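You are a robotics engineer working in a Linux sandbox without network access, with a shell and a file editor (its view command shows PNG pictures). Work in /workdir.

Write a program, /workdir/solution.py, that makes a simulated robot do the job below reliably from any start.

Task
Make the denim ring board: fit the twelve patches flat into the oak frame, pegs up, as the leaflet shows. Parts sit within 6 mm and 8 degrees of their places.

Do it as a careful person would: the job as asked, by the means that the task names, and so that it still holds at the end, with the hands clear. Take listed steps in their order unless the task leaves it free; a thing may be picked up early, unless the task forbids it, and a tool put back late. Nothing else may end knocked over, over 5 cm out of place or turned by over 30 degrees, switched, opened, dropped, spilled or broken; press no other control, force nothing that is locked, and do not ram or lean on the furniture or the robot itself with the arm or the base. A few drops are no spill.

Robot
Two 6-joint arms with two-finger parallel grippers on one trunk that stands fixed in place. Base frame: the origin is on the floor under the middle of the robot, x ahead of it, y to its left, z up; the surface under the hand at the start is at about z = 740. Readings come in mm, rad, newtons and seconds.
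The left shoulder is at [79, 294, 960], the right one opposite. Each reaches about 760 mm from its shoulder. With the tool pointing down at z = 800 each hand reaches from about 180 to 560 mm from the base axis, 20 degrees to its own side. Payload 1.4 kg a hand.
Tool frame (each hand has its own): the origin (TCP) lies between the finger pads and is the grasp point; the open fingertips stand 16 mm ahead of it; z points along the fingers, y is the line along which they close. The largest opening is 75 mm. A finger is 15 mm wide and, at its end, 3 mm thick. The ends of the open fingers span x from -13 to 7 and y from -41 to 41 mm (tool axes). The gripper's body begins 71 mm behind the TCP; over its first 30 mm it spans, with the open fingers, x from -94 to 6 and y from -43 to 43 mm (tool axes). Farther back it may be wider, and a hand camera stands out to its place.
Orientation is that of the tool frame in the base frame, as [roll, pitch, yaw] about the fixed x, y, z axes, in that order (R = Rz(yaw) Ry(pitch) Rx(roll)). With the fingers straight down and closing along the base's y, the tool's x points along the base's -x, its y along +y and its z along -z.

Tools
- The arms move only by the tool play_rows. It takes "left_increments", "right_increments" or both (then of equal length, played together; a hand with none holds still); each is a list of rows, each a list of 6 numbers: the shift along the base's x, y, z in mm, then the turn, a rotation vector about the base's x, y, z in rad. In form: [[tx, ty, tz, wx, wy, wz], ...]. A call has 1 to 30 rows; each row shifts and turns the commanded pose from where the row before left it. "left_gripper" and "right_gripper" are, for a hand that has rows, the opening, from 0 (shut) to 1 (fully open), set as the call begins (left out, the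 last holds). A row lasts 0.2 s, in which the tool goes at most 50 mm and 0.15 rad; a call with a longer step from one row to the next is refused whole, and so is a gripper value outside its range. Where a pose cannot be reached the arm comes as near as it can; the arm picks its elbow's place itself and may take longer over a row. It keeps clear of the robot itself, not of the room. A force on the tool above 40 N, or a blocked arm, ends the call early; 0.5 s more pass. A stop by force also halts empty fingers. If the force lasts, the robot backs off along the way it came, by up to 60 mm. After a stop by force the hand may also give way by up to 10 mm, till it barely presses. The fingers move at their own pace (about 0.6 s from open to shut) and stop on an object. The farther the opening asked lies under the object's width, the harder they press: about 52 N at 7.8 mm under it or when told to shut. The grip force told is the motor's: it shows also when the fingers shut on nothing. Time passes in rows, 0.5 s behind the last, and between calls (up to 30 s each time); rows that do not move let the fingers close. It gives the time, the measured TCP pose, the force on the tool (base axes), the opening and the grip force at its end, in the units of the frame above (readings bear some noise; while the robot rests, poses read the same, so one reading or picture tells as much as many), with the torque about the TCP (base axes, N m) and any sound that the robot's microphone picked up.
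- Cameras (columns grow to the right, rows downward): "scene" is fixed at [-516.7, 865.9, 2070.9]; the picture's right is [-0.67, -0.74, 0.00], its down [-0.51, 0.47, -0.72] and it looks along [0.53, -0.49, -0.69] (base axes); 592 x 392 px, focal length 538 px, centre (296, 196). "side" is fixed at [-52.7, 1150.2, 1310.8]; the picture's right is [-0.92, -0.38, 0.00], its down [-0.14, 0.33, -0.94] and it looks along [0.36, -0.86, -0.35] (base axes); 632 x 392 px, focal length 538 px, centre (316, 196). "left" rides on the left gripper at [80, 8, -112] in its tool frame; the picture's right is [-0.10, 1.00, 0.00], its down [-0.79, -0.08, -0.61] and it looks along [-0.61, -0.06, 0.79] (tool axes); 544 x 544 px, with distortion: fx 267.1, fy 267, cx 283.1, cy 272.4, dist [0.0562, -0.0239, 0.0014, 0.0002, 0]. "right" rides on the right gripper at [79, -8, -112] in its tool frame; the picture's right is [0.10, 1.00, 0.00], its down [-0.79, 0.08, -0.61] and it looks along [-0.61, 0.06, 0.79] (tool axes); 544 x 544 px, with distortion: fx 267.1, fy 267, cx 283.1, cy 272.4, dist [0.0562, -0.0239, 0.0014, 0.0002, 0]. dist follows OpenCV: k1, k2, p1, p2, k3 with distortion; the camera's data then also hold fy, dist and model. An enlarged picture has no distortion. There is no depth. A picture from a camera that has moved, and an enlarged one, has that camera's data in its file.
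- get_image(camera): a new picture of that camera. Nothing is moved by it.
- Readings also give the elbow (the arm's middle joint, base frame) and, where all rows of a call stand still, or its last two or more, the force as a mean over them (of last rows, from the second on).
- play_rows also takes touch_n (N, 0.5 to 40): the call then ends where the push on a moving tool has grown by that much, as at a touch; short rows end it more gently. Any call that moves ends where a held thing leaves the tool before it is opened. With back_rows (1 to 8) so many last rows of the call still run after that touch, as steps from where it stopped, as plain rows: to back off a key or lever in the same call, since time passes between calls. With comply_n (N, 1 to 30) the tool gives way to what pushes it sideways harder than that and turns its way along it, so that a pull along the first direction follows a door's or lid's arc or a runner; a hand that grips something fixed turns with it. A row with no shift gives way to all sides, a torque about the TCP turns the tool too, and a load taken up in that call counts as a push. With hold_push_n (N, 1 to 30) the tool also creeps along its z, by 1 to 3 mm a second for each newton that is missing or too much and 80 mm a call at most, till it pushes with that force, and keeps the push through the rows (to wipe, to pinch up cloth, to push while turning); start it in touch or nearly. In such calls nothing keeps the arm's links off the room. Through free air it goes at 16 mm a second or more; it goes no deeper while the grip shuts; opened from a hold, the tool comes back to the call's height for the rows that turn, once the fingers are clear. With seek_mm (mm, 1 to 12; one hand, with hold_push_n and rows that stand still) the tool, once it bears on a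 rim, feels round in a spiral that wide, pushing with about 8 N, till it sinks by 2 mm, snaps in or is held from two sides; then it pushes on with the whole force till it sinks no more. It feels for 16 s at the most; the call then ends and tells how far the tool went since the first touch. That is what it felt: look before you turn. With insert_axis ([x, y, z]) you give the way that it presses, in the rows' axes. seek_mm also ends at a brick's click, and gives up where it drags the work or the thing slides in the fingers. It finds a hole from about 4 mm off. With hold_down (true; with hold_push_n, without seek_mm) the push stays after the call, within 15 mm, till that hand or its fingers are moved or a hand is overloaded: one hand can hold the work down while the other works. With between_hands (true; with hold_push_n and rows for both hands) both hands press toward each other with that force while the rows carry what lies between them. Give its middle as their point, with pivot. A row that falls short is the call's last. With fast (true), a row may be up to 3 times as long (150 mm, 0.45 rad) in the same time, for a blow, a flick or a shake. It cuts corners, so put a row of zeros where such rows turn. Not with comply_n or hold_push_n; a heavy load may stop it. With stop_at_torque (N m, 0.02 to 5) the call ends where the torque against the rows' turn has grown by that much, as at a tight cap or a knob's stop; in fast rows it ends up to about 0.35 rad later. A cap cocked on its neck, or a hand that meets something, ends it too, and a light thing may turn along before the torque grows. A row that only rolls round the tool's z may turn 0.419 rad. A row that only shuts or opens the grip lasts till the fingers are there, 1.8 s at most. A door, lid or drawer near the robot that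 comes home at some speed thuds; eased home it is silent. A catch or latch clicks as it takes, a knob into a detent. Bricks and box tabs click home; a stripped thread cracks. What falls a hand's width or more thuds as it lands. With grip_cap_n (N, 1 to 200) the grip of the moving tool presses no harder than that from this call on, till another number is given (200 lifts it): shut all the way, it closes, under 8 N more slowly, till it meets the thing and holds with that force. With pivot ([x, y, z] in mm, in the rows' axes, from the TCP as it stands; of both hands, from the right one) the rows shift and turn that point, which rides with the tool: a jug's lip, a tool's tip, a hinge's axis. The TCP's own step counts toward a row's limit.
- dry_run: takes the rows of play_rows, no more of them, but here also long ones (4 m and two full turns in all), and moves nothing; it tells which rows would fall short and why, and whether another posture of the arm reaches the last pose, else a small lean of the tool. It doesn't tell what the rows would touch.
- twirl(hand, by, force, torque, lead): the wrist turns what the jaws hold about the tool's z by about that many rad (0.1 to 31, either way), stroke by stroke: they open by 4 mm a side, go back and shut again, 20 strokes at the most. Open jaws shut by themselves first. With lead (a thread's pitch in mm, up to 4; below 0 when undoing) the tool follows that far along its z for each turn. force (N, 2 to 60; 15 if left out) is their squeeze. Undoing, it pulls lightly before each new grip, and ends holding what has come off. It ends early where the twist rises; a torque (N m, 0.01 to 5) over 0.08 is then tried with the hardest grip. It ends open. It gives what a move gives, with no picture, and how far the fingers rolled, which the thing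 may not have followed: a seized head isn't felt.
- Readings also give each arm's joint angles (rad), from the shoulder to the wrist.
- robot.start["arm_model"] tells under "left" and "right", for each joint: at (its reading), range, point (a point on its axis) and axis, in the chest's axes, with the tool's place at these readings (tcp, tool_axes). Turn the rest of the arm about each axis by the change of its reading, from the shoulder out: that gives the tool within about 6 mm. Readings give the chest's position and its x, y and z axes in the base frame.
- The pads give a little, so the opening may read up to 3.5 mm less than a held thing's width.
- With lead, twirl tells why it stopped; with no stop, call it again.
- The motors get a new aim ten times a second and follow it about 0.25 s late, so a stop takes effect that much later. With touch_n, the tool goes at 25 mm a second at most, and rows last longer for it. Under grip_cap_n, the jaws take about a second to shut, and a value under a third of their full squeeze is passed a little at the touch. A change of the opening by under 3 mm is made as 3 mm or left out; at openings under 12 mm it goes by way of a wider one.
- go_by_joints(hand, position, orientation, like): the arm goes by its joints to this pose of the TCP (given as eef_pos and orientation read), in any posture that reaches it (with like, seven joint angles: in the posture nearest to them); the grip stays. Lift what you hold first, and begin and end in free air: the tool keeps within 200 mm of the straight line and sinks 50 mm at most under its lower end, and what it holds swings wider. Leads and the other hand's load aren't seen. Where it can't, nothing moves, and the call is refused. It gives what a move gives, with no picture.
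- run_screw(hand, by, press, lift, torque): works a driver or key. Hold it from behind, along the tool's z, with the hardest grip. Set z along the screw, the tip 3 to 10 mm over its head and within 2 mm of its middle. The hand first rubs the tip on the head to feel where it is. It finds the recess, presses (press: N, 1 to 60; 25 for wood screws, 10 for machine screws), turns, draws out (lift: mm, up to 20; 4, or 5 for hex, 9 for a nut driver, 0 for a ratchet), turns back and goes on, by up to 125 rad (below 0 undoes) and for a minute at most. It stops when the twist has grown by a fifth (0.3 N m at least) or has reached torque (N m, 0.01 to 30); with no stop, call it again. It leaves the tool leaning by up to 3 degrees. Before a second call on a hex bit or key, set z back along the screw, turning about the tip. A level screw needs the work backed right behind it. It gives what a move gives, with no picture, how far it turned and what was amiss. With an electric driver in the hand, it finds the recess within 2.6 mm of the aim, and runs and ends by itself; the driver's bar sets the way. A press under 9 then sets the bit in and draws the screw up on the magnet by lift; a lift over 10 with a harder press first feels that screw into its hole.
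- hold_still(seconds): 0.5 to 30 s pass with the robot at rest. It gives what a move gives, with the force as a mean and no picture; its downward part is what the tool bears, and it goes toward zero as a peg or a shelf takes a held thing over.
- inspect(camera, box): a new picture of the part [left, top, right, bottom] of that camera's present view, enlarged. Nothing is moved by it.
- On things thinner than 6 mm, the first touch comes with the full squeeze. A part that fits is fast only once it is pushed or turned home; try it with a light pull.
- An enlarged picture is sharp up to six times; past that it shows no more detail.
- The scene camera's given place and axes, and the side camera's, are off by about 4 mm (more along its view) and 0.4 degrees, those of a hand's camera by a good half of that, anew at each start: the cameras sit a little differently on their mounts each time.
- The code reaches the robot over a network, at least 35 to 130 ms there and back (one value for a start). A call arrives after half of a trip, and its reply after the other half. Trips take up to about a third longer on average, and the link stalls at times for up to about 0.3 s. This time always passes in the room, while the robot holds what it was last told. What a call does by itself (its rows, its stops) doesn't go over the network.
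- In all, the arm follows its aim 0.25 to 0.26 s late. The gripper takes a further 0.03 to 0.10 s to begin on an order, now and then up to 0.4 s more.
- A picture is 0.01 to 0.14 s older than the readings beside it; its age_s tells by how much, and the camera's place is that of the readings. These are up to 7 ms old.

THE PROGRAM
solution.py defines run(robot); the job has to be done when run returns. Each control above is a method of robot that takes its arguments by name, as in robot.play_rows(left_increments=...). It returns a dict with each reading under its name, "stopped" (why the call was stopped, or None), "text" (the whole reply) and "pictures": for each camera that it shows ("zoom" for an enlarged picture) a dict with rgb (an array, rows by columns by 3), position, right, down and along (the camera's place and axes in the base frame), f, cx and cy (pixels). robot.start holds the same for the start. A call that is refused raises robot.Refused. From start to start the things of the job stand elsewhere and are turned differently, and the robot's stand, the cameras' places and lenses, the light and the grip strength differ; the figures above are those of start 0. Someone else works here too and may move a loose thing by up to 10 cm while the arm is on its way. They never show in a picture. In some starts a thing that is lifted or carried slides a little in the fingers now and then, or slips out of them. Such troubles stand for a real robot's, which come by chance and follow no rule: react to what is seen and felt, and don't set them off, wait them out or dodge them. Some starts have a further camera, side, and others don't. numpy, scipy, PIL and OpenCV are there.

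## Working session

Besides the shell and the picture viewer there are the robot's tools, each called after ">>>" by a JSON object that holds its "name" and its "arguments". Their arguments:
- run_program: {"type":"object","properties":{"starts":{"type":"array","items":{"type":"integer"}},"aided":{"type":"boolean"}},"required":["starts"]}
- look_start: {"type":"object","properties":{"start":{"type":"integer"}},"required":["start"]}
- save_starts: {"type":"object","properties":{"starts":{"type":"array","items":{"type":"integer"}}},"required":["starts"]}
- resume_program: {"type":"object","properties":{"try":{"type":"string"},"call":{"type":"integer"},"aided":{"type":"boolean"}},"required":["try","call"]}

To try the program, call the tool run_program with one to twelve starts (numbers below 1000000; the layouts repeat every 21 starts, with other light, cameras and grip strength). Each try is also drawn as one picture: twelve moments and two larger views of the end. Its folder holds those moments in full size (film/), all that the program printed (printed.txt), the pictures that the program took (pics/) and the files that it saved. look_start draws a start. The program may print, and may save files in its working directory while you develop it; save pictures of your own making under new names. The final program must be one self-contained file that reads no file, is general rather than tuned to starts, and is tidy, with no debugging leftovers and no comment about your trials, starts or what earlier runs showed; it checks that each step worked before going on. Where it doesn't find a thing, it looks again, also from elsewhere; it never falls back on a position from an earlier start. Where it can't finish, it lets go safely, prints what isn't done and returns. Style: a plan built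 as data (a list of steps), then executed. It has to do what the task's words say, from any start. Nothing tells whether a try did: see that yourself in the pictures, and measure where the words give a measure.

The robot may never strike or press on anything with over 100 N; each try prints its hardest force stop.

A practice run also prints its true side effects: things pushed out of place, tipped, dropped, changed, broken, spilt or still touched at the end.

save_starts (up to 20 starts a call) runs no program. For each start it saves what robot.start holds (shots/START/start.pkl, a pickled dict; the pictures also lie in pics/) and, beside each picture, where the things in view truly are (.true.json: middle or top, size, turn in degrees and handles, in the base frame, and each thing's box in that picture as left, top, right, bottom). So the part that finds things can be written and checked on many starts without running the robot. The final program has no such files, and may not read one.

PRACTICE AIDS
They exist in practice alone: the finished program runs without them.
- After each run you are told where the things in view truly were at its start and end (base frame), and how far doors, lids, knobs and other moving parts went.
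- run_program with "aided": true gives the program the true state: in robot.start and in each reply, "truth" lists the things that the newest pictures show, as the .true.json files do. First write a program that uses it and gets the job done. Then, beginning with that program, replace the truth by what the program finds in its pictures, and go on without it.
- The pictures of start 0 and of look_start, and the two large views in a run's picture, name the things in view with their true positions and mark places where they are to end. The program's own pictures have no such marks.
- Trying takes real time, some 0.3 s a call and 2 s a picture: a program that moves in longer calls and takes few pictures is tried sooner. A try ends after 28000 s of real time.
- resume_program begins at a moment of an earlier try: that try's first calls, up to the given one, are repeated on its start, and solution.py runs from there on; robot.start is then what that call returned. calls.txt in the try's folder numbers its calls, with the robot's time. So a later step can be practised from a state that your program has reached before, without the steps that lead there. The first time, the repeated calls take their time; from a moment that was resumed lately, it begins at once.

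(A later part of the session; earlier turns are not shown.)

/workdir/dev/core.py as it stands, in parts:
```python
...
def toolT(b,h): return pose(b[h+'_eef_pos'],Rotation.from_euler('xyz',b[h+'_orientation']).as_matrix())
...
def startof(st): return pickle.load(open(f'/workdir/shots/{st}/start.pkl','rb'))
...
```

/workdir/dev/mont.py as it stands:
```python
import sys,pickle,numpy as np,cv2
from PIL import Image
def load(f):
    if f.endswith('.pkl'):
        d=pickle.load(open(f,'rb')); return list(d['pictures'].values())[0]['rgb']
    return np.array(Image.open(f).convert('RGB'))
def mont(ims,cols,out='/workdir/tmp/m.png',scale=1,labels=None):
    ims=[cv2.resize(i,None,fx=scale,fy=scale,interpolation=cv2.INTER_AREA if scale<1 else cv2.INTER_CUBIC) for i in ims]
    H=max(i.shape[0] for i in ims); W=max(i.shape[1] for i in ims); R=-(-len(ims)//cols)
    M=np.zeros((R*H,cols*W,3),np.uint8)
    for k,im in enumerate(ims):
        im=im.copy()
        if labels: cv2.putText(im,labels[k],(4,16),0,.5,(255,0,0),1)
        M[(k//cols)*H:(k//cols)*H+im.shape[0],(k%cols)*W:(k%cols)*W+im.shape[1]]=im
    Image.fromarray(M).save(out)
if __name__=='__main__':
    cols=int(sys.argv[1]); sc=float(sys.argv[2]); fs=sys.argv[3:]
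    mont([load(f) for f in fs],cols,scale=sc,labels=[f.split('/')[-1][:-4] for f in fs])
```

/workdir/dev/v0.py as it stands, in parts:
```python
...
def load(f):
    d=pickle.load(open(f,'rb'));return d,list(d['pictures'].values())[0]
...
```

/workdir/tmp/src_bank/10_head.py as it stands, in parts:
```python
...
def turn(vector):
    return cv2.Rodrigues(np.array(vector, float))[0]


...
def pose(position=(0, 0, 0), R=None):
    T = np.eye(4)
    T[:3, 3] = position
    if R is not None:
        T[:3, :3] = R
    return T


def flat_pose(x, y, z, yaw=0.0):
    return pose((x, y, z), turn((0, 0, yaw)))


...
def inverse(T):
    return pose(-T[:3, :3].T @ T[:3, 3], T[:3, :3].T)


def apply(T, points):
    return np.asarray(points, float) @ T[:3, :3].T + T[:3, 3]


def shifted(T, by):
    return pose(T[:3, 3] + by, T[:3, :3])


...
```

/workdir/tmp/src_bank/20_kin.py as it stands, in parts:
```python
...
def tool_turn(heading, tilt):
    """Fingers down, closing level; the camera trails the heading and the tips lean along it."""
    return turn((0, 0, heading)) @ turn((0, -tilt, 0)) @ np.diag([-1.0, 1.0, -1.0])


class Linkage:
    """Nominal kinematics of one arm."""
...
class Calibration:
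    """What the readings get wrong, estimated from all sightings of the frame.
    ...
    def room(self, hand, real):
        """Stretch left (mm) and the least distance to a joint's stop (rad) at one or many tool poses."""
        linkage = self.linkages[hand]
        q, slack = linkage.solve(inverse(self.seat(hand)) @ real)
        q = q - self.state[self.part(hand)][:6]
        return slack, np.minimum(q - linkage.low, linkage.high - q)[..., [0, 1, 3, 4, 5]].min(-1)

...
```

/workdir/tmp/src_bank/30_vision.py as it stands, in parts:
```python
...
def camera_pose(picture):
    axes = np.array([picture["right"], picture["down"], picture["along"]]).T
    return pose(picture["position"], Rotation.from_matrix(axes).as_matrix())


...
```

```bash
cd /workdir/dev; cat src/30_vision.py src/32_find.py
```

```text
# ---------------------------------------------------------------- seeing

FINGER = [(4, -1, 17), (4, 4, 17), (-9, -1, 17), (-9, 4, 17), (7, -1, 0), (7, 8, 0),
          (0, -1, -64), (0, 29, -64), (-65, -1, -64), (-65, 29, -64)]
SPACING = 2.0
TABLE_COLOUR = (0.24, 0.7)
FINGERTIP = (5.1, 2.0, 14.6)
PALM = list(itertools.product((-94, 0), (-52, 52), (-64, -95)))

Edges = namedtuple("Edges", "points along side stitched")
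Fit = namedtuple("Fit", "pose cov share count")


def camera_pose(picture):
    axes = np.array([picture["right"], picture["down"], picture["along"]]).T
    return pose(picture["position"], Rotation.from_matrix(axes).as_matrix())


def hue_and_tint(colours):
    """How red rather than yellow these colours are, and how warm."""
    r, g, b = np.moveaxis(colours + 4, -1, 0)
    return (r - g) / np.maximum(r - b, 1), np.log(r / b)


class View:
    """A hand camera's picture, with the readings that go with it."""

    def __init__(self, picture, hand, tool, opening, zoom=1.0, table_colour=None):
        self.hand, self.tool, self.opening, self.zoom = hand, tool, opening, zoom
        self.rgb = picture["rgb"].astype(np.float32)
        self.lens = np.array([[picture["f"], 0, picture["cx"] - 0.5],
                              [0, picture.get("fy", picture["f"]), picture["cy"] - 0.5], [0, 0, 1]])
        self.dist = np.array(picture.get("dist", np.zeros(5)), float)
        self.read = camera_pose(picture)
        self.blind = np.zeros(self.rgb.shape[:2], np.uint8)
        to_camera = inverse(self.read) @ tool
        for side in (1, -1):
            self.hide(self.blind, apply(to_camera, (np.array(FINGER) + [0, opening / 2, 0]) * [1, side, 1]), 5)
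        self.hide(self.blind, apply(to_camera, PALM), 5)
        hue, tint = hue_and_tint(cv2.blur(self.rgb, (3, 3))[::3, ::3])
        (self.table_hue, self.table_tint), scope = (TABLE_COLOUR, 2.5) if table_colour is None else (table_colour, 1)
        yellow = (self.blind[::3, ::3] == 0) & (np.hypot((hue - self.table_hue) / 0.06, (tint - self.table_tint) / 0.18) < scope)
        if yellow.sum() > 800:
            self.table_hue, self.table_tint = np.median([hue[yellow], tint[yellow]], 1)

    def oak(self, colours):
        """From 0 to 1, how much these colours look like oak."""
        hue, tint = hue_and_tint(colours)
        return np.clip((hue - self.table_hue - 0.04) / 0.1, 0, 1) * np.clip((tint - self.table_tint + 0.42) / 0.17, 0, 1)

    def pixels(self, points):
        x, y = (points[..., k] / np.maximum(points[..., 2], 1.0) for k in (0, 1))
        k1, k2, p1, p2, k3 = self.dist
        r = np.minimum(x * x + y * y, 2.2)
        bulge = 1 + r * (k1 + r * (k2 + r * k3))
        bent = np.stack([x * bulge + 2 * p1 * x * y + p2 * (r + 2 * x * x),
                         y * bulge + p1 * (r + 2 * y * y) + 2 * p2 * x * y], -1)
        return np.clip(bent * self.lens[[0, 1], [0, 1]] + self.lens[:2, 2], -5e3, 5e3)

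    def slopes(self, pixels):
        return cv2.undistortPoints(np.float64(pixels).reshape(-1, 1, 2), self.lens, self.dist)[:, 0]

    def on_plane(self, pixels, camera, z):
        """Where these pixels lie on the level plane at height z; far off for those that miss it."""
        rays = at_height(self.slopes(pixels), 1) @ camera[:3, :3].T
        return camera[:2, 3] + rays[:, :2] * ((z - camera[2, 3]) / np.minimum(rays[:, 2], -1e-3))[:, None]

    def hide(self, mask, points, margin):
        """Mark the picture of a convex body, given in the camera's axes, in a mask."""
        points = points[points[:, 2] > 10]
        if len(points) > 2:
            hull = cv2.convexHull(np.int32(np.round(self.pixels(points))))
            cv2.fillConvexPoly(mask, hull, 1)
            cv2.polylines(mask, [hull], True, 1, round((2 * margin - 1) * self.zoom))

    def clear(self, points, mask=None, border=5):
        """Which of these points, given in the camera's axes, can be seen."""
        mask = self.blind if mask is None else mask
        u, v = np.round(self.pixels(points)).astype(int).T
        h, w = mask.shape
        inside = (points[:, 2] > 25) & (u >= border) & (v >= border) & (u < w - border) & (v < h - border)
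        return inside & (mask[np.clip(v, 0, h - 1), np.clip(u, 0, w - 1)] == 0)

    def cut(self, pixels):
        """Which of these pixels lie at the picture's border or next to the gripper."""
        mask = np.pad(self.blind[1:-1, 1:-1], 1, constant_values=1)
        return cv2.dilate(mask, np.ones((5, 5), np.uint8))[pixels[:, 1], pixels[:, 0]] > 0

    def sample(self, pixels):
        grid = np.float32(pixels).reshape(len(pixels), -1, 2)
        colours = cv2.remap(self.rgb, grid, None, cv2.INTER_LINEAR, borderMode=cv2.BORDER_REPLICATE)
        return colours.reshape(*np.shape(pixels)[:-1], 3)


def outline_edges(polygons, z, stitched):
    """Samples along the sides of level polygons.  What they bound lies to their left."""
    sides = [ends for polygon in polygons for ends in zip(polygon, np.roll(polygon, -1, 0))]
    points, along, side = zip(*[(a + s * unit(b - a), unit(b - a), number) for number, (a, b) in enumerate(sides)
                                for s in np.arange(3.5, np.linalg.norm(b - a) - 3.5, SPACING)])
    return Edges(at_height(points, z), at_height(along, 0), np.eye(len(sides))[list(side)], stitched)


def stitch_edges(patch):
    return outline_edges([grown(patch.outline, -STITCH)], THICK, True)


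FRAME_EDGES = outline_edges([rectangle(FRAME_OUT), rectangle(FRAME_IN)[::-1]], RIM, False)
FRAME_BODY = prism(rectangle(FRAME_OUT), 0, RIM)
PEG_BODY = prism(PEG_RADIUS * FAN[::9], THICK, PEG_TOP)


def border_signal(strip, pitch, view):
    """High where the rim's oak gives way to something else, or to oak in the shade."""
    smooth = gaussian_filter1d(strip, 0.8 / pitch, axis=1, mode="nearest")
    face, beyond = (np.roll(smooth, side * round(1.5 / pitch), 1) for side in (1, -1))
    slope = gaussian_filter1d(strip, 0.8 / pitch, axis=1, order=1, mode="nearest") / pitch
    slope = np.linalg.norm(slope * (1.3, 1.3, 1) - 0.5 * slope.mean(2, keepdims=True), axis=2)
    light, lighter = np.linalg.norm(face + beyond, axis=2) / 2 + 40, beyond[..., 0] > face[..., 0]
    return slope, slope / light * view.oak(face) * (1 - view.oak(beyond) * lighter)


def stitch_signal(strip, pitch, view):
    """High where a thin orange line runs with like cloth on both sides."""
    warmth = (strip[..., 0] - strip[..., 2]) / (strip[..., 0] + strip[..., 2] + 40)
    line = gaussian_filter1d(warmth, 0.3 / pitch, axis=1, mode="nearest")
    left, right = (np.roll(line, side * round(1.4 / pitch), 1) for side in (1, -1))
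    ridge = line - (left + right) / 2
    cloth = hue_and_tint(np.roll(strip, round(1.4 / pitch), 1))[1] < view.table_tint - 0.17
    return ridge, ridge * cloth * np.exp(-((left - right) / 0.06) ** 2)


class Probes:
    """Search lines across the edges of a thing at pose T in the camera, `span` to either side.

    Distances along them are in pixels of the plain picture, also in an enlarged one.
    """

    def __init__(self, view, edges, T, span, mask):
        seen = view.clear(apply(T, edges.points), mask)
        self.view, self.points, self.side = view, edges.points[seen], edges.side[seen]
        if len(self.points) < 16:
            return
        self.centre = view.pixels(apply(T, self.points))
        along = view.pixels(apply(T, self.points + SPACING * edges.along[seen])) - self.centre
        self.weight = np.minimum(np.linalg.norm(along, axis=1) / (4 * np.sqrt(view.zoom)), 1)
        along = unit(along)
        self.across = np.c_[-along[:, 1], along[:, 0]]
        self.pitch, length, signal = (0.25, 3, stitch_signal) if edges.stitched else (0.5, 2, border_signal)
        self.steps = np.arange(-span - 3, span + 3.1, self.pitch)
        beside = view.zoom * along[:, None] * np.arange(-length, length + 0.1, 2 * self.pitch)[:, None]
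        lines = self.centre[:, None] + view.zoom * self.across[:, None] * self.steps[:, None]
        self.signal, self.worth = signal(view.sample(lines[:, :, None] + beside[:, None]).mean(2), self.pitch, view)
        self.worth[:, abs(self.steps) > span + 0.6] = 0

    def offsets(self, T):
        """Where on its line each sample lies if the thing is at T."""
        return dot(self.view.pixels(apply(T, self.points)) - self.centre, self.across) / self.view.zoom

    def jacobian(self, T):
        pull = np.stack([self.offsets(shifted(T, 0.01 * e)) - self.offsets(T) for e in np.eye(3)], 1) / 0.01
        return np.c_[pull, np.cross(apply(T, self.points), pull)]

    def peaks(self):
        """On each line, where the worthiest peak is, and its worth."""
        before, here, after = self.signal[:, :-2], self.signal[:, 1:-1], self.signal[:, 2:]
        worth = self.worth[:, 1:-1] * ((here >= before) & (here > after))
        best = np.arange(len(here)), (worth * np.exp(-2 * (self.steps[1:-1] / self.steps[-1]) ** 2)).argmax(1)
        nearer = 0.5 * (before - after)[best] / np.minimum((before - 2 * here + after)[best], -1e-9)
        return self.steps[1:-1][best[1]] + self.pitch * np.clip(nearer, -1, 1), worth[best]

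    def vote(self, T, prior, dice):
        """The pose within the prior that most lines agree on, found by ever narrower sampling."""
        merit = np.clip(self.worth / 0.04, 0, 1) * self.weight[:, None]
        root = np.linalg.cholesky(prior)
        J, lines = self.jacobian(T) @ root / self.pitch, np.arange(len(merit))
        guesses = 1.3 * dice.normal(size=(3000, 6))
        for blur in (4, 2.5, 1.5, 1, 0.6):
            wide = gaussian_filter1d(maximum_filter1d(merit, 1 + 2 * round(blur / self.pitch / 2)), blur / self.pitch / 2)
            columns = np.clip(np.round(guesses @ J.T).astype(int) + len(self.steps) // 2, 0, len(self.steps) - 1)
            best = guesses[np.argsort(0.15 * dot(guesses, guesses) - wide[lines, columns].sum(1))[:60]]
            pairs = best[dice.integers(60, size=(3, 1200))]
            guesses = np.r_[best, pairs[0] + 0.35 * (pairs[1] - pairs[2]) + 0.02 * blur * dice.normal(size=(1200, 6))]
        return twist(root @ best[0]) @ T


def refine(view, edges, begin, expected, prior, mask=None, spans=(3, 2, 1.5)):
    """The pose in the camera at which the edges meet the picture, given a Gaussian prior on it.

    Each side as a whole may show a little off its true place.
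    """
    T, stiffness, sharpness = begin, np.linalg.inv(prior), 0.4 if edges.stitched else 0.8
    for span in spans:
        probes = Probes(view, edges, T, span, mask)
        if len(probes.points) < 16:
            return Fit(expected, prior, 0.0, 0.0)
        found, worth = probes.peaks()
        for scale in (span, span / 2, span / 4):
            miss, J = probes.offsets(T) - found, probes.jacobian(T)
            weight = probes.weight * np.clip(worth / 0.03, 0, 1) / (1 + (miss / max(scale, 0.75 * sharpness)) ** 2) ** 2
            weight /= (sharpness / 2) ** 2
            shared = probes.side.T * weight
            weighed = J.T * weight - (shared @ J).T / (shared.sum(1) + (0.35 * sharpness) ** -2) @ shared
            normal = weighed @ J + stiffness
            T = twist(-np.linalg.solve(normal, weighed @ miss + stiffness @ untwist(T @ inverse(expected)))) @ T
    count = probes.weight[(abs(probes.offsets(T) - found) < sharpness) & (worth > 0.01)].sum()
    return Fit(T, np.linalg.inv(normal), count / probes.weight.sum(), count)


def best_fit(view, edges, expected, prior, mask, span=22, tries=4):
    """Search the whole prior for the edges, anew from the best pose so far until they fit well."""
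    dice, best = np.random.default_rng(0), refine(view, edges, expected, expected, prior, mask)
    for attempt in range(tries):
        begin = best.pose if attempt % 2 else expected
        probes = Probes(view, edges, begin, span, mask)
        if best.share > 0.95 or len(probes.points) < 16:
            break
        fit = refine(view, edges, probes.vote(begin, prior, dice), expected, prior, mask)
        best = max(best, fit, key=lambda fit: fit.share * fit.count)
    return best


def materials(view):
    """Masks of the cloth, the oak and the bare table in a picture, told apart by hue."""
    hue, tint = hue_and_tint(cv2.GaussianBlur(view.rgb, (0, 0), 0.8))
    seen, warm, red = view.blind == 0, tint > view.table_tint - 0.29, hue > view.table_hue + 0.11
    return seen & ~warm, seen & warm & red, seen & warm & ~red


def blobs(mask, least):
    """Outlines of the regions of a mask that cover at least so many pixels."""
    mask = cv2.morphologyEx(np.uint8(mask), cv2.MORPH_OPEN, np.ones((3, 3), np.uint8))
    outlines = cv2.findContours(mask, cv2.RETR_EXTERNAL, cv2.CHAIN_APPROX_NONE)[0]
    return [outline[:, 0] for outline in outlines if cv2.contourArea(outline) >= least]


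def camera_shift(views):
    """How far a camera sits from its given place, in the tool's axes, by where the fingertips show.

    The views have one opening.  The fingers are what stays dark in all of them.
    """
    view, steps = views[0], np.arange(-16, 20, 0.25)
    mount = inverse(view.tool) @ view.read
    normal, pull = np.eye(3) / 100, np.zeros(3)
    for side in (1, -1):
        tip = (np.array(FINGERTIP) + (0, view.opening / 2, 0)) * (1, side, 1)
        window = view.pixels(apply(inverse(mount), tip)) + np.stack(np.meshgrid(steps, steps), -1)
        light = np.max([other.sample(window).sum(2) for other in views], 0)
        labels = cv2.connectedComponents(np.uint8(light < np.mean(np.percentile(light, (5, 70)))))[1]
        finger = window[labels == labels[-1, light[-1].argmin()]]
        end = finger[finger[:, 1] < finger[:, 1].min() + 3].mean(0)
        ray = unit(mount[:3, :3] @ [*view.slopes(end)[0], 1])
        across = np.eye(3) - np.outer(ray, ray)
        normal += across
        pull += across @ (tip - mount[:3, 3])
    return np.linalg.solve(normal, pull)


def fit_silhouette(view, outline, body, expected, prior, begin):
    """The pose in the camera at which a convex body fills an outline."""
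    points = view.slopes(outline[~view.cut(outline)][::3])
    T, stiffness = begin, np.linalg.inv(prior)

    def outside(T):
        seen = apply(T, body)
        hull = cv2.convexHull(np.float32(seen[:, :2] / np.maximum(seen[:, 2:], 20)))[:, 0]
        return ((points[:, None] - hull) * outward(hull)).sum(2).max(1) * view.lens[0, 0]

    nudges = np.diag([0.1] * 3 + [0.0005] * 3)
    for scale in (30, 20, 12, 8, 5, 3, 2, 2):
        miss = outside(T)
        J = np.stack([(outside(twist(nudge) @ T) - miss) / nudge.max() for nudge in nudges], 1)
        weight = 1 / (scale ** 2 + miss ** 2)
        pull = J.T @ (weight * miss) + stiffness @ untwist(T @ inverse(expected))
        T = twist(-np.linalg.solve(J.T @ (J * weight[:, None]) + stiffness, pull)) @ T
    return T, np.mean(abs(outside(T)) < 2)


def frame_outlines(view, camera):
    """Oak regions of about the frame's size: each one's outline and the frame's rough pose."""
    for outline in blobs(materials(view)[1], 2500):
        points = np.float32(view.on_plane(outline, camera, TABLE + 0.75 * RIM))
        middle, size, angle = cv2.minAreaRect(points)
        yaw = angle * DEG + (np.pi / 2 if size[0] < size[1] else 0)
        fullness = cv2.contourArea(points) / (4 * FRAME_OUT[0] * FRAME_OUT[1])
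        if 0.6 < fullness < 1.6 and max(size) < 360 and view.cut(outline).mean() < 0.25 and middle[0] < 850:
            # The board's y points away from the robot.
            yield outline, flat_pose(*middle, TABLE, yaw % np.pi - np.pi)


def fit_frame(view, calibration, mask=None, search=False):
    """Fit the frame in a view and, if that works, learn from it.  Gives its pose in the camera."""
    camera, prior = calibration.camera(view), calibration.doubt(view, True)
    expected = inverse(camera) @ calibration.frame
    fits = [refine(view, FRAME_EDGES, expected, expected, prior, mask, (6, 4, 2, 2)) if search
            else best_fit(view, FRAME_EDGES, expected, 3 * prior, mask)]
    for outline, rough in frame_outlines(view, camera) if search else ():
        begin, _ = fit_silhouette(view, outline, FRAME_BODY, expected, prior, inverse(camera) @ rough)
        fits.append(refine(view, FRAME_EDGES, begin, expected, prior, mask))
    fit = max(fits, key=lambda fit: fit.share * fit.count)
    trace_log("frame", fit)
    if fit.share < (0.8 if search else 0.6) or fit.count < (80 if search else 40):
        return None
    prior = prior if search else 3 * prior
    calibration.learn(view, fit.pose, np.linalg.inv(np.linalg.inv(fit.cov) - 0.999 * np.linalg.inv(prior)))
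    return fit


# Each cloth's brightness and blueness beside the table's, as logarithms.
CLOTHS = {"cream": (0.18, 0.53), "grey": (-0.42, 0.71), "pale": (-0.03, 0.99), "dark": (-0.83, 1.2)}

Blob = namedtuple("Blob", "middle breadth colour grain")


def breadth(points):
    """How far a shape reaches in each direction of the fan, from its own middle; and that middle."""
    reach = (points @ FAN.T).max(0)
    middle = 2 * reach @ FAN / len(FAN)
    return reach - FAN @ middle, middle


def cloth_blobs(view, camera, calibration):
    """Patch-sized pieces of cloth that lie whole in a view, outside the frame."""
    cloth, _, table = materials(view)
    taken = np.zeros(cloth.shape, np.uint8)
    for corner in rectangle(FRAME_OUT):
        block = corner + rectangle((23, 23)) - 8 * np.sign(corner)
        view.hide(taken, apply(inverse(camera) @ calibration.frame, prism(block, 0, RIM)), 1)
    for outline in blobs(cloth & (taken == 0), 120):
        points = view.on_plane(outline, camera, calibration.table + THICK)
        reach, middle = breadth(points)
        height, distance = camera[2, 3] - calibration.table, np.linalg.norm(middle - camera[:2, 3])
        if not 24 < reach.mean() < 48 or view.cut(outline).mean() > 0.04 or height < 0.36 * distance:
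            continue
        inside = cv2.fillPoly(np.zeros_like(taken), [outline], 1)
        face = (cv2.erode(inside, np.ones((3, 3), np.uint8)) > 0) & cloth
        around = (cv2.dilate(inside, np.ones((25, 25), np.uint8)) > cv2.dilate(inside, np.ones((9, 9), np.uint8))) & table
        if face.sum() > 30 and around.sum() > 300:
            r, g, b = np.log((np.median(view.rgb[face], 0) + 4) / (np.median(view.rgb[around], 0) + 4))
            yield Blob(middle, reach, np.array([g, b - r]), (height ** 2 + distance ** 2) / height / view.lens[0, 0])


def resemblance(blob, patch, table):
    """How unlike a patch a blob is, and the patch's pose if it is that one."""
    reach, middle = breadth(patch.outline)
    miss = np.array([blob.breadth - np.roll(reach, k) for k in range(len(FAN))])
    shape = miss.var(1) + 0.3 * miss.mean(1) ** 2
    best = shape.argmin()
    colour = (((blob.colour - CLOTHS[patch.colour]) / (0.1, 0.1)) ** 2).sum()
    T = flat_pose(*blob.middle, table, ANGLES[best]) @ flat_pose(*-middle, 0)
    return shape[best] / (0.5 + (0.4 * blob.grain) ** 2) + colour, T


def spread_about(T, shift, rise, yaw, lean):
    """Covariance, in the camera's axes, of a patch at pose T that may lie off by so much."""
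    A = twist_map(T)
    return (A * np.array([shift, shift, rise, lean, lean, yaw]) ** 2) @ A.T


def fit_patch(view, patch, expected, prior, mask):
    """The patch's pose in the camera, by its stitch line, or None if that isn't there."""
    mask = mask.copy()
    view.hide(mask, apply(expected, PEG_BODY), 2)
    fit = best_fit(view, stitch_edges(patch), expected, prior, mask)
    trace_log("fit", patch, fit)
    return fit.pose if fit.share > 0.66 and fit.count > 22 else None
```

```bash
cd /workdir/dev; for f in 10_head 20_kin 30_vision 32_find 40_arm; do diff /workdir/tmp/src_bank/$f.py src/$f.py; done; diff /workdir/tmp/src_bank/50_plan.py src/50_plan.py | head -150; cat exp_far.py; cat t31.py; cat score.py; cat pic.py; ls /workdir; ls /workdir/runs 2>/dev/null | tail -30
```

```text
6,11c6
< # A hand that tilts reaches farther.  Once its camera is down to the table, banking it adds some more.
< TILTS = [*range(5, 45, 5), 43, 46, 49, 52, 56, 59]
< BANKED = [(59, 18), (59, 27), (60, 34), (61, 41), (62, 48), (62, 55)]
< LEANS = [(tilt, 0) for tilt in TILTS] + [(tilt, side * bank) for tilt, bank in BANKED for side in (1, -1)]
< UNBANKED = np.minimum(np.arange(len(LEANS)), len(TILTS) - 1)
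< TILT, BANK = np.array(LEANS).T * DEG
---
> TILTS = np.r_[5:45:5, 43:53:3] * DEG
15c10
< FINGER_POINTS = np.array([(3, 4, 14), (-9, 4, 14), (7, 8, -5), (-22, 11, -18), (4, 17, -35)]) + (0, OPEN / 2, 0)
---
> FINGER_POINTS = np.array([(7, 3, 15), (-4, 3, 15), (7, 8, -5), (-40, 11, -18), (7, 17, -35)])
17,18c12,13
<                         (-20, 52, -66), (-45, 52, -66), (-70, 52, -66)])
< HAND_POINTS = np.concatenate([points * (1, side, 1) for points in (FINGER_POINTS, BODY_POINTS) for side in (1, -1)])
---
>                         (-20, 52, -66), (-45, 52, -66), (-70, 52, -66), (-44, 28, -125), (-44, 28, -150)])
> FLANK = np.array([7.0, 0, 8])
23c18,19
< Carry = namedtuple("Carry", "cost hand grasp goal")
---
> Carry = namedtuple("Carry", "cost hand tool goal")
> Nudge = namedtuple("Nudge", "cost hand tool way")
26,27c22,23
< def grasp_pose(heading, tilt, bank):
<     """The tool at the peg of a patch that lies at the origin.  A flat hand pinches it at the very tips."""
---
> def grasp_pose(heading, tilt):
>     """The tool at the peg of a patch that lies at the origin.  A flat hand pinches it nearer the tips."""
29,31c25,26
<     R = turn((bank, 0, 0)) @ tool_turn(0, tilt)
<     pinch = np.array([0, -5 * bank, 28 + 4 * flat - 3 * abs(bank)])
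<     return flat_pose(0, 0, 0, heading) @ pose(pinch - R @ (-2.5 + flat, 0, 4 + 6 * flat), R)
---
>     R = tool_turn(heading, tilt)
>     return pose((28 + 4 * flat) * UP - R @ (-2.5 + flat, 0, 4 + 6 * flat), R)
34,41c29
< GRASPS = np.array([[grasp_pose(heading, *lean) for lean in zip(TILT, BANK)] for heading in HEADINGS])
< 
< 
< def pinched(held):
<     """How a patch comes to sit in the tool's axes as the fingers shut: its peg midway and flat between them."""
<     axis, pinch = held[:3, 2], 29 * UP
<     R = turn(unit(np.cross(axis, axis * (1, 0, 1))) * abs(np.arcsin(axis[1]))) @ held[:3, :3]
<     return pose(apply(held, pinch) * (1, 0, 1) - R @ pinch, R)
---
> GRASPS = np.array([[grasp_pose(heading, tilt) for tilt in TILTS] for heading in HEADINGS])
100c88
<     def clearance(self, hand, tools):
---
>     def clearance(self, hand, tools, opening=OPEN):
102,103c90,92
<         found = []
<         for body, heights in ((HAND_POINTS, self.round_hand), (LEFT_CAMERA_CORNERS * (1, HANDS[hand], 1), self.round_camera)):
---
>         half, found = np.r_[FINGER_POINTS + (0, opening / 2, 0), BODY_POINTS], []
>         for body, heights in ((np.r_[half, half * (1, -1, 1)], self.round_hand),
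>                               (LEFT_CAMERA_CORNERS * (1, HANDS[hand], 1), self.round_camera)):
109c98
<         """How awkward it is to hold a patch at this place, for each heading and lean."""
---
>         """How awkward it is to hold a patch at this place, for each heading and tilt."""
117,119c106,108
<         cost = (((TILT - 15 * DEG) / (22 * DEG)) ** 2 + (BANK / (20 * DEG)) ** 2 + (aside / (80 * DEG)) ** 2
<                 + 4 * np.exp(-slack / 7) + 4 * np.exp(-margin / 0.1) + 3 * np.exp(-np.maximum(camera, 0) / 6))
<         fine = (slack > 3) & (margin > 0.07) & (above > 1) & (camera > 0) & (TILT < steepest)
---
>         cost = (((TILTS - 15 * DEG) / (22 * DEG)) ** 2 + (aside / (80 * DEG)) ** 2 + 4 * np.exp(-slack / 7)
>                 + 4 * np.exp(-margin / 0.1) + 3 * np.exp(-np.maximum(camera, 0) / 6))
>         fine = (slack > 5) & (margin > 0.07) & (above > 2) & (camera > 0) & (TILTS < steepest)
150,151c139,140
<                 total = starts[hand] + there[hand][:, UNBANKED][rolls] + onward[:, None, None]
<                 by, heading, lean = np.unravel_index(total.argmin(), total.shape)
---
>                 total = starts[hand] + there[hand][rolls] + onward[:, None, None]
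>                 by, heading, tilt = np.unravel_index(total.argmin(), total.shape)
154c143
<                     best = Carry(total.min(), hand, GRASPS[heading, lean], lying)
---
>                     best = Carry(total.min(), hand, GRASPS[heading, tilt], lying)
159a149,172
> 
>     def nudge(self, patch):
>         """The best way to work a patch nearer.  On its side the hand reaches farthest, and the
>         straight flank of its shut fingers can push the peg aside and inward."""
>         best, place = Nudge(np.inf, None, None, None), patch.pose[:3, 3]
>         for hand, side, inward, tilt in itertools.product(HANDS, (1, -1), range(-12, 31, 3), (58, 62, 66, 70)):
>             out = place - self.calibration.linkages[hand].base
>             R = tool_turn(np.arctan2(out[1], out[0]) + side * inward * DEG, tilt * DEG) @ turn((0, 0, side * np.pi / 2))
>             tool = pose(28 * UP - (PEG_RADIUS + 5) * R[:, 0] - R @ FLANK, R)
>             way = 60 * turn((0, 0, side * 25 * DEG)) @ R[:, 0]
>             slack, margin = self.calibration.room(hand, shifted(tool, place))
>             if slack > 3 and margin > 0.07:
>                 path = place + np.linspace(0, 1, 6)[:, None] * way
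>                 above = np.min(self.clearance(hand, np.array([shifted(tool, point) for point in path]), 0))
>                 swept = self.ground.at(self.heights, path[1:, None, :2] + (patch.corners(patch.pose) - place)[:, :2])
>                 cost = 12 + 4 * np.exp(-slack / 7) + ((30 - inward) / 25) ** 2 + 2 * np.exp(-above / 4)
>                 if above > 2 and swept.max() == 0 and cost < best.cost:
>                     best = Nudge(cost, hand, tool, way)
>         return best
> 
>     def move(self, patch, goal):
>         """A carry if the peg is within reach, else a nudge."""
>         carry = self.carry(patch, goal)
>         return carry if carry.cost < np.inf or patch.pose[2, 3] > self.calibration.table + 5 else self.nudge(patch)
_make_plan = make_plan
class Done(Exception): pass
def make_plan(shop):
    plan = _make_plan(shop)[:4]
    def far():
        patch = max(shop.patches, key=lambda p: min(np.linalg.norm((p.pose[:3, 3] - a.linkage.base)[:2]) for a in shop.arms.values()))
        aside = shop.set_aside
        def set_aside(arm, moving, held, goal):
            aside(arm, moving, held, goal)
            if moving is patch: raise Done
        shop.set_aside = set_aside
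        try: shop.fit(patch)
        except Done: pass
    return plan + [Step("far", far, ())]
_ease = Arm.ease
def ease(self, *a, **k):
    self.rest(); self.robot.inspect(camera=self.hand, box=[190, 170, 390, 370])
    return _ease(self, *a, **k)
Arm.ease = ease
from core import *
s=startof(2);L={h:Linkage(h,s) for h in HANDS};cal=Calibration(L)
for h in HANDS: print(h, inverse(toolT(s,h))@camera_pose(s['pictures'][h]))
M=inverse(toolT(s,'left'))@camera_pose(s['pictures']['left'])
box=apply(M,list(itertools.product((-12.5,12.5),(-12.5,12.5),(-25,0))))
print(box)
def g(heading,tilt,bank,h,d):
    R=turn((0,0,heading))@turn((bank,0,0))@tool_turn(0,tilt)
    return pose(h*UP-R@(-1.5,0,d),R)
print('probe',apply(pose((0,0,794.8),tool_turn(0,70*DEG)),box)[:,2].min())
for tilt,bank,h,d in [(52,0,30.3,7.5),(56,0,32,9.5),(58,0,32,10),(60,0,32,10),(62,0,33,10),(56,20,30,10),(60,20,31,10),(60,-20,31,10),(60,28,31,10),(60,-28,31,10),(60,35,30,10),(60,-35,30,10),(58,35,30,10),(58,-35,30,10),(58,40,30,10),(58,-40,30,10)]:
    best=max((cal.room('left',shifted(g(hd*DEG,tilt*DEG,bank*DEG,h,d),L['left'].base*(1,1,0)+(700,0,740)))[0],hd) for hd in range(-60,61,5))
    T=g(0,tilt*DEG,bank*DEG,h,d)
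    fp=np.r_[FINGER_POINTS+(0,17,0),BODY_POINTS];fp=np.r_[fp,fp*(1,-1,1)]
    print(tilt,bank,'reach %.0f hd %d'%(700+best[0],best[1]),'cam %.1f'%apply(T,box)[:,2].min(),'fingers',np.sort(apply(T,fp)[:,2])[:4],apply(T,box.mean(0)))
from replay import *
import sys,collections
for run in sys.argv[1:]:
    run=run.rstrip('/').split('/')[-1]
    log=pickle.load(open('/workdir/runs/'+run+'/log.pk','rb'));P=sorted(leaflet_patches(),key=lambda p:(p.row,p.column))
    L=[l.split() for l in open(f'/workdir/runs/{run}/trace.txt')]
    cnt=collections.Counter(l[1] for l in L);print(run,dict(cnt))
    fr=[x for n,k,r in log for x in r.get("truth") or [] if x["name"]=="oak frame"]
    if not fr: continue
    F=flat_pose(*fr[0]['centre'],fr[0]['yaw']*DEG);s=''
    for p in P:
        t=[t for t in (truth_of(r.get('truth'),p) for n,k,r in log) if t][-1]
        q=apply(inverse(F),t['centre'])[:2]-p.home-(p.outline.min(0)+p.outline.max(0))/2
        s+='(%.0f,%.0f)'%tuple(q)+('!' if np.linalg.norm(q)>5.5 or t['tilt']>2 or t['centre'][2]>768 else '')+' '
    print('  ',s)
from core import *
import sys
log=loadrun(sys.argv[1]);cols=int(sys.argv[2]);sc=float(sys.argv[3]);ims=[];lab=[]
for c in map(int,sys.argv[4:]):
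    for p in log[c][2].get('pictures',{}).values(): ims.append(withrgb(p)['rgb']);lab.append(str(c))
mont(ims,cols,scale=sc,labels=lab)
__pycache__
dev
pics
runs
shots
solution.py
start0
tmp
006_start9
007_start10
007_start13
007_start14
007_start2
007_start7
007_start9
008_start9
009_start10
010_start9
011_start9
012_start9
013_start9
014_start1
014_start10
014_start14
014_start3
015_start2
015_start7
016_start2
017_start2
018_start13
018_start15
018_start2
018_start7
019_start13
019_start15
019_start2
019_start7
020_start7
```

```bash
cd /workdir/dev; cat core.py replay.py t35.py t32.py edit.py
cat > t36.py <<'E'
from core import *
s=startof(2);L={h:Linkage(h,s) for h in HANDS};cal=Calibration(L)
print(np.array(s['arm_model']['left']['range']))
M=inverse(toolT(s,'left'))@camera_pose(s['pictures']['left'])
box=apply(M,list(itertools.product((-12.5,12.5),(-12.5,12.5),(-25,0))))
def g(heading,t,b,z2,over):
    R=turn((b,0,0))@tool_turn(0,t)
    w=max(14*np.cos(b)+(37-z2)*np.sin(b),14)
    return flat_pose(0,0,0,heading)@pose(np.array([over,-7,z2])-R@(7,-w/2,15.5),R),w
for z2 in (11,15,19):
  for b in (0,20,30,35,40,45,50,55,60):
    best=None
    for t in range(50,80):
        T,w=g(0,t*DEG,b*DEG,z2,2)
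        body=np.array([(6,-45,-71),(6,-45,-101),(-94,-45,-71),(7,-w/2-4-8,-5),(7,-w/2-4-17,-35)])
        cam,bd=apply(T,box)[:,2].min(),apply(T,body)[:,2].min()
        if cam<2 or bd<3: continue
        r=max((cal.room('left',shifted(g(hd*DEG,t*DEG,b*DEG,z2,2)[0],L['left'].base*(1,1,0)+(735,0,740)))[0],hd) for hd in range(-60,61,5))
        if best is None or r[0]>best[0]: best=(r[0],r[1],t,cam,bd,w,-14*np.sin(b*DEG)+(37-z2)*np.cos(b*DEG))
    print(z2,b,'reach %.0f hd %d tilt %d cam %.0f body %.0f w %.0f rim %.0f'%(735+best[0],*best[1:]) if best else None)
E
python3 t36.py
```

```text
import glob as _g, pickle, os
for _f in sorted(_g.glob(os.path.dirname(os.path.abspath(__file__))+'/src/*.py')): exec(compile(open(_f).read(),_f,'exec'))
from mont import mont
np.set_printoptions(precision=2,suppress=True,linewidth=200)
def toolT(b,h): return pose(b[h+'_eef_pos'],Rotation.from_euler('xyz',b[h+'_orientation']).as_matrix())
def loadview(f,h=None):
    d=pickle.load(open(f,'rb'));k,p=list(d['pictures'].items())[0];h=h or k;b=d if h+'_eef_pos' in d else d['before']
    return View(p,h,toolT(b,h),b[h+'_grip_width']),d
def startof(st): return pickle.load(open(f'/workdir/shots/{st}/start.pkl','rb'))
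def overlay(view,items,sc=1,mask=None,gain=1.):
    im=np.clip(cv2.resize(view.rgb,None,fx=sc,fy=sc,interpolation=cv2.INTER_CUBIC)*gain,0,255).astype('uint8')
    for T,P,col in items:
        X=apply(T,P);ok=view.clear(X,mask)
        for u in (view.pixels(X)[ok]+.5)*sc-.5: cv2.circle(im,(int(u[0]*16),int(u[1]*16)),10,col,-1,cv2.LINE_AA,4)
    return im
from PIL import Image
def loadrun(d):
    """log entries with pictures filled in; views = [(call index, View)]"""
    d=d if d.startswith('/') else '/workdir/runs/'+d
    log=pickle.load(open(d+'/log.pk','rb'));files=[f for f in sorted(_g.glob(d+'/pics/*.png'),key=lambda f:int(f.split('/')[-1].split('_')[0])) if not f.split('/')[-1].startswith('000')]
    k=0
    for name,kw,rep in log:
        for cam,p in rep.get('pictures',{}).items():
            if name=='start': p['file']=f'{d}/pics/000_{cam}.png'
            else: p['file']=files[k];k+=1
    return log
def withrgb(p): return {**p,'rgb':np.array(Image.open(p['file']).convert('RGB'))}
def runviews(log):
    s=log[0][2];mount={h:inverse(toolT(s,h))@camera_pose(s['pictures'][h]) for h in HANDS};last=s;out=[];C={h:[] for h in HANDS}
    for i,(name,kw,rep) in enumerate(log):
        if 'left_grip_width' in rep: last=rep
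        if name in('get_image','inspect') and kw['camera'] in HANDS:
            h=kw['camera'];p=withrgb(list(rep['pictures'].values())[0])
            v=View(p,h,camera_pose(p)@inverse(mount[h]),last[h+'_grip_width'],p['f']/s['pictures'][h]['f'],np.median(C[h][:6],0) if len(C[h])>5 else None);C[h].append((v.table_hue,v.table_tint));v.call=i;v.truth=rep.get('truth');v.last=last;out.append(v)
    return out
from core import *
class End(Exception): pass
class Replay:
    class Refused(Exception): pass
    def __init__(s,log,upto=10**9):
        s.log=log;s.i=0;s.upto=upto;s.start=s.fill(log[0][2])
    def fill(s,rep): return {**rep,'pictures':{k:withrgb(p) for k,p in rep.get('pictures',{}).items()}}
    def __getattr__(s,name):
        def call(**kw):
            if s.i+1>=len(s.log) or s.i+1>s.upto: raise End()
            s.i+=1;n,k,rep=s.log[s.i];assert n==name,(s.i,n,name)
            return s.fill(rep)
        return call
SIZES = [(69,47),(77,54),(71,58),(57,63),(53,84),(69,76),(79,67),(77,56),(67,52),(75,56),(79,62),(57,65)]
def truth_of(truth,patch):
    a,b=SIZES[11-patch.row*4-patch.column]
    for t in truth or []:
        if "denim patch" in t["name"] and abs(t["size"][0]-a)+abs(t["size"][1]-b)<1.5: return t
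def setup(run):
    """Workshop after calibration and recognition, from a run's first calls"""
    import core
    core.trace_log=lambda *a:None
    log=loadrun(run);r=Replay(log);shop=Workshop(r)
    for step in make_plan(shop)[:4]: step.action(*step.arguments)
    return log,shop,r
from replay import *
import sys
log=loadrun(sys.argv[1]);last=None
for i,(n,k,r) in enumerate(log):
    for t in r.get('truth') or []:
        if 'patch' in t['name'] and t['centre'][0]>745 and (len(sys.argv)<3 or sys.argv[2] in t['name']):
            s=(t['centre'],t['yaw'],t['tilt'])
            if s!=last: print(i,s)
            last=s
from replay import *
import time,sys
for run in sys.argv[1:]:
    log,shop,r=setup(run)
    patch = max(shop.patches, key=lambda p: min(np.linalg.norm((p.pose[:3, 3] - a.linkage.base)[:2]) for a in shop.arms.values()))
    others=[p for p in shop.patches if p is not patch]
    for but in ([],others):
        t=time.time();c=shop.planner(patch,*but).move(patch,shop.place_of(patch));print(run,patch.pose[:3,3],type(c).__name__,c.cost,c.hand,time.time()-t)
        if c.cost<np.inf: print('   ',c.tool[:3,2],c[3] if isinstance(c,Nudge) else '',shop.calibration.room(c.hand,shifted(c.tool,patch.pose[:3,3])),shop.planner(patch,*but).clearance(c.hand,shifted(c.tool,patch.pose[:3,3]),0))
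def sub(f,*pairs):
    s=open(f).read()
    for a,b in pairs:
        assert s.count(a)==1,(f,a,s.count(a));s=s.replace(a,b)
    open(f,'w').write(s)
def between(f,a,b,new):
    s=open(f).read();i=s.index(a);j=s.index(b,i) if b else len(s);open(f,'w').write(s[:i]+new+s[j:])
[[-2.58  3.02]
 [-1.54  2.06]
 [ 0.    0.  ]
 [ 0.03  3.05]
 [-1.54  1.54]
 [ 0.03  3.11]
 [-2.06  2.06]]
11 0 reach 720 hd 0 tilt 57 cam 4 body 22 w 14 rim 26
11 20 reach 734 hd -20 tilt 59 cam 2 body 17 w 22 rim 20
11 30 reach 745 hd -25 tilt 60 cam 3 body 14 w 25 rim 16
11 35 reach 749 hd -30 tilt 60 cam 4 body 13 w 26 rim 13
11 40 reach 755 hd -30 tilt 61 cam 4 body 11 w 27 rim 11
11 45 reach 760 hd -35 tilt 62 cam 4 body 9 w 28 rim 8
11 50 reach 765 hd -35 tilt 64 cam 2 body 8 w 29 rim 6
11 55 reach 768 hd -35 tilt 65 cam 3 body 6 w 29 rim 3
11 60 reach 770 hd -35 tilt 65 cam 6 body 3 w 30 rim 1
15 0 reach 726 hd 0 tilt 59 cam 2 body 26 w 14 rim 22
15 20 reach 737 hd -20 tilt 60 cam 3 body 21 w 21 rim 16
15 30 reach 747 hd -25 tilt 61 cam 3 body 18 w 23 rim 12
15 35 reach 753 hd -30 tilt 62 cam 3 body 16 w 24 rim 10
15 40 reach 758 hd -30 tilt 63 cam 3 body 14 w 25 rim 8
15 45 reach 763 hd -30 tilt 64 cam 3 body 13 w 25 rim 6
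15 50 reach 767 hd -35 tilt 65 cam 3 body 11 w 26 rim 3
15 55 reach 770 hd -35 tilt 67 cam 3 body 9 w 26 rim 1
15 60 reach 771 hd -35 tilt 68 cam 4 body 4 w 26 rim -1
19 0 reach 729 hd 0 tilt 60 cam 3 body 29 w 14 rim 18
19 20 reach 739 hd -20 tilt 61 cam 4 body 24 w 19 rim 12
19 30 reach 749 hd -25 tilt 62 cam 4 body 21 w 21 rim 9
19 35 reach 755 hd -25 tilt 63 cam 4 body 20 w 22 rim 7
19 40 reach 760 hd -30 tilt 64 cam 3 body 18 w 22 rim 5
19 45 reach 765 hd -30 tilt 65 cam 4 body 17 w 23 rim 3
19 50 reach 769 hd -30 tilt 67 cam 2 body 15 w 23 rim 1
19 55 reach 771 hd -30 tilt 69 cam 2 body 10 w 23 rim -1
19 60 reach 773 hd -35 tilt 68 cam 7 body 6 w 23 rim -3
```

```bash
cd /workdir/dev; diff /workdir/tmp/src_bank/60_job.py src/60_job.py; python3 - <<'E'
from core import *
for st in (2,7,13,15,17,19,0,5):
    import json,glob
    T=json.load(open(sorted(glob.glob(f'/workdir/shots/{st}/pics/*scene*.true.json'))[0]))
    T=T if isinstance(T,list) else T.get('things',T)
    far=[(round(min(np.hypot(t['centre'][0]-79,t['centre'][1]-s*294) for s in (1,-1))),t['centre'][:2]) for t in T if 'patch' in t['name']]
    print(st,sorted(far)[::-1][:2],[ (t['name'],t['centre'][:2]) for t in T if 'patch' not in t['name']][:2])
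E
```

```text
215,219c215,218
<     def take(self, patch, carry):
<         """Grip a patch by its peg.  Gives its pose in the tool's axes, or None if it lies elsewhere."""
<         arm, planned = self.use(carry.hand), patch.pose
<         grasp = flat_pose(0, 0, 0, -yaw_of(planned)) @ carry.grasp
<         if not self.travel(arm, self.lifted(planned @ grasp, planned), opening=OPEN):
---
>     def reach_for(self, patch, move, opening):
>         """Go over a patch, look at it closely and come down at its peg.  Tells whether it lay as expected."""
>         arm, planned = self.use(move.hand), patch.pose
>         if not self.travel(arm, self.lifted(shifted(move.tool, planned[:3, 3]), planned), opening=opening):
225c224
<             return None
---
>             return False
228,229c227,228
<             return None
<         target = patch.pose @ flat_pose(0, 0, 0, -yaw_of(patch.pose)) @ carry.grasp
---
>             return False
>         target = patch.pose @ flat_pose(0, 0, 0, -yaw_of(patch.pose)) @ move.tool
232,235c231,249
<         if there:
<             arm.grip(0)
<         trace_log("grip", arm.opening)
<         if not (there and arm.holds):
---
>         if not there:
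>             raise Trouble("the fingers don't get to the peg")
>         return True
> 
>     def draw_near(self, patch, nudge):
>         """Push a far patch's peg aside and toward the robot."""
>         if self.reach_for(patch, nudge, 0):
>             arm = self.working
>             arm.ease(arm.pose, shifted(arm.pose, nudge.way), shifted(arm.pose, 0.9 * nudge.way + 30 * UP), step=3)
>             patch.pose = flat_pose(*(patch.pose[:3, 3] + 0.9 * nudge.way)[:2], self.calibration.table, yaw_of(patch.pose))
>             arm.move(self.lifted(shifted(arm.pose, -10 * UP), patch.pose), step=12)
> 
>     def take(self, patch, carry):
>         """Grip a patch by its peg.  Gives its pose in the tool's axes, or None if it lies elsewhere."""
>         if not self.reach_for(patch, carry, OPEN):
>             return None
>         arm = self.working
>         arm.grip(0)
>         if not arm.holds:
237c251,252
<         return pinched(inverse(arm.pose) @ patch.pose)
---
>         held = inverse(arm.pose) @ patch.pose
>         return shifted(held, (0, -apply(held, 28 * UP)[1], 0))
257,258c272
<         target = goal @ inverse(held)
<         target = shifted(target, np.clip(4 - self.planner(patch).clearance(arm.hand, target)[1], 1, 8) * UP)
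---
>         target = shifted(goal @ inverse(held), UP)
367,368c381,382
<         carry = self.planner(patch, *others).carry(patch, self.place_of(patch))
<         if carry.cost == np.inf:
---
>         move = self.planner(patch, *others).move(patch, self.place_of(patch))
>         if move.cost == np.inf:
370,371c384,385
<         tool = shifted(carry.grasp, patch.pose[:3, 3])
<         other = min(others, key=lambda other: min(self.planner(patch, *set(others) - {other}).clearance(carry.hand, tool)))
---
>         wrist = apply(shifted(move.tool, patch.pose[:3, 3]), (0, 0, -70)) + (move.way / 2 if isinstance(move, Nudge) else 0)
>         other = min(others, key=lambda other: np.linalg.norm(other.pose[:2, 3] - wrist[:2]))
380c394
<             moving, carry = patch, self.planner(patch).carry(patch, goal)
---
>             moving, carry = patch, self.planner(patch).move(patch, goal)
385c399
<             trace_log("carry", moving, carry, carry.goal is goal)
---
>             trace_log("carry", moving, carry, getattr(carry, "goal", None) is goal)
386a401,403
>                 if isinstance(carry, Nudge):
>                     self.draw_near(patch, carry)
>                     continue
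2 [(721, [798.0, -245.0]), (614, [678.0, 428.0])] [('oak frame', [510.0, 80.0])]
7 [(722, [794.0, 193.0]), (617, [680.0, 154.0])] [('oak frame', [510.0, -120.0])]
13 [(713, [762.0, -497.0]), (682, [760.0, -339.0])] [('oak frame', [560.0, -70.0])]
15 [(715, [794.0, 289.0]), (633, [670.0, -522.0])] [('red square mop pad', [480.0, 595.0]), ('teal square mop pad', [477.0, 670.0])]
17 [(706, [784.0, -340.0]), (661, [730.0, 411.0])] []
19 [(704, [783.0, 315.0]), (680, [759.0, -299.0])] [('red square mop pad', [480.0, 595.0]), ('teal square mop pad', [477.0, 670.0])]
0 [(700, [775.0, -364.0]), (626, [699.0, -206.0])] [('oak frame', [510.0, -20.0]), ('leaflet', [746.0, 93.0])]
5 [(684, [757.0, 387.0]), (576, [641.0, -167.0])] [('oak frame', [510.0, 80.0])]
```

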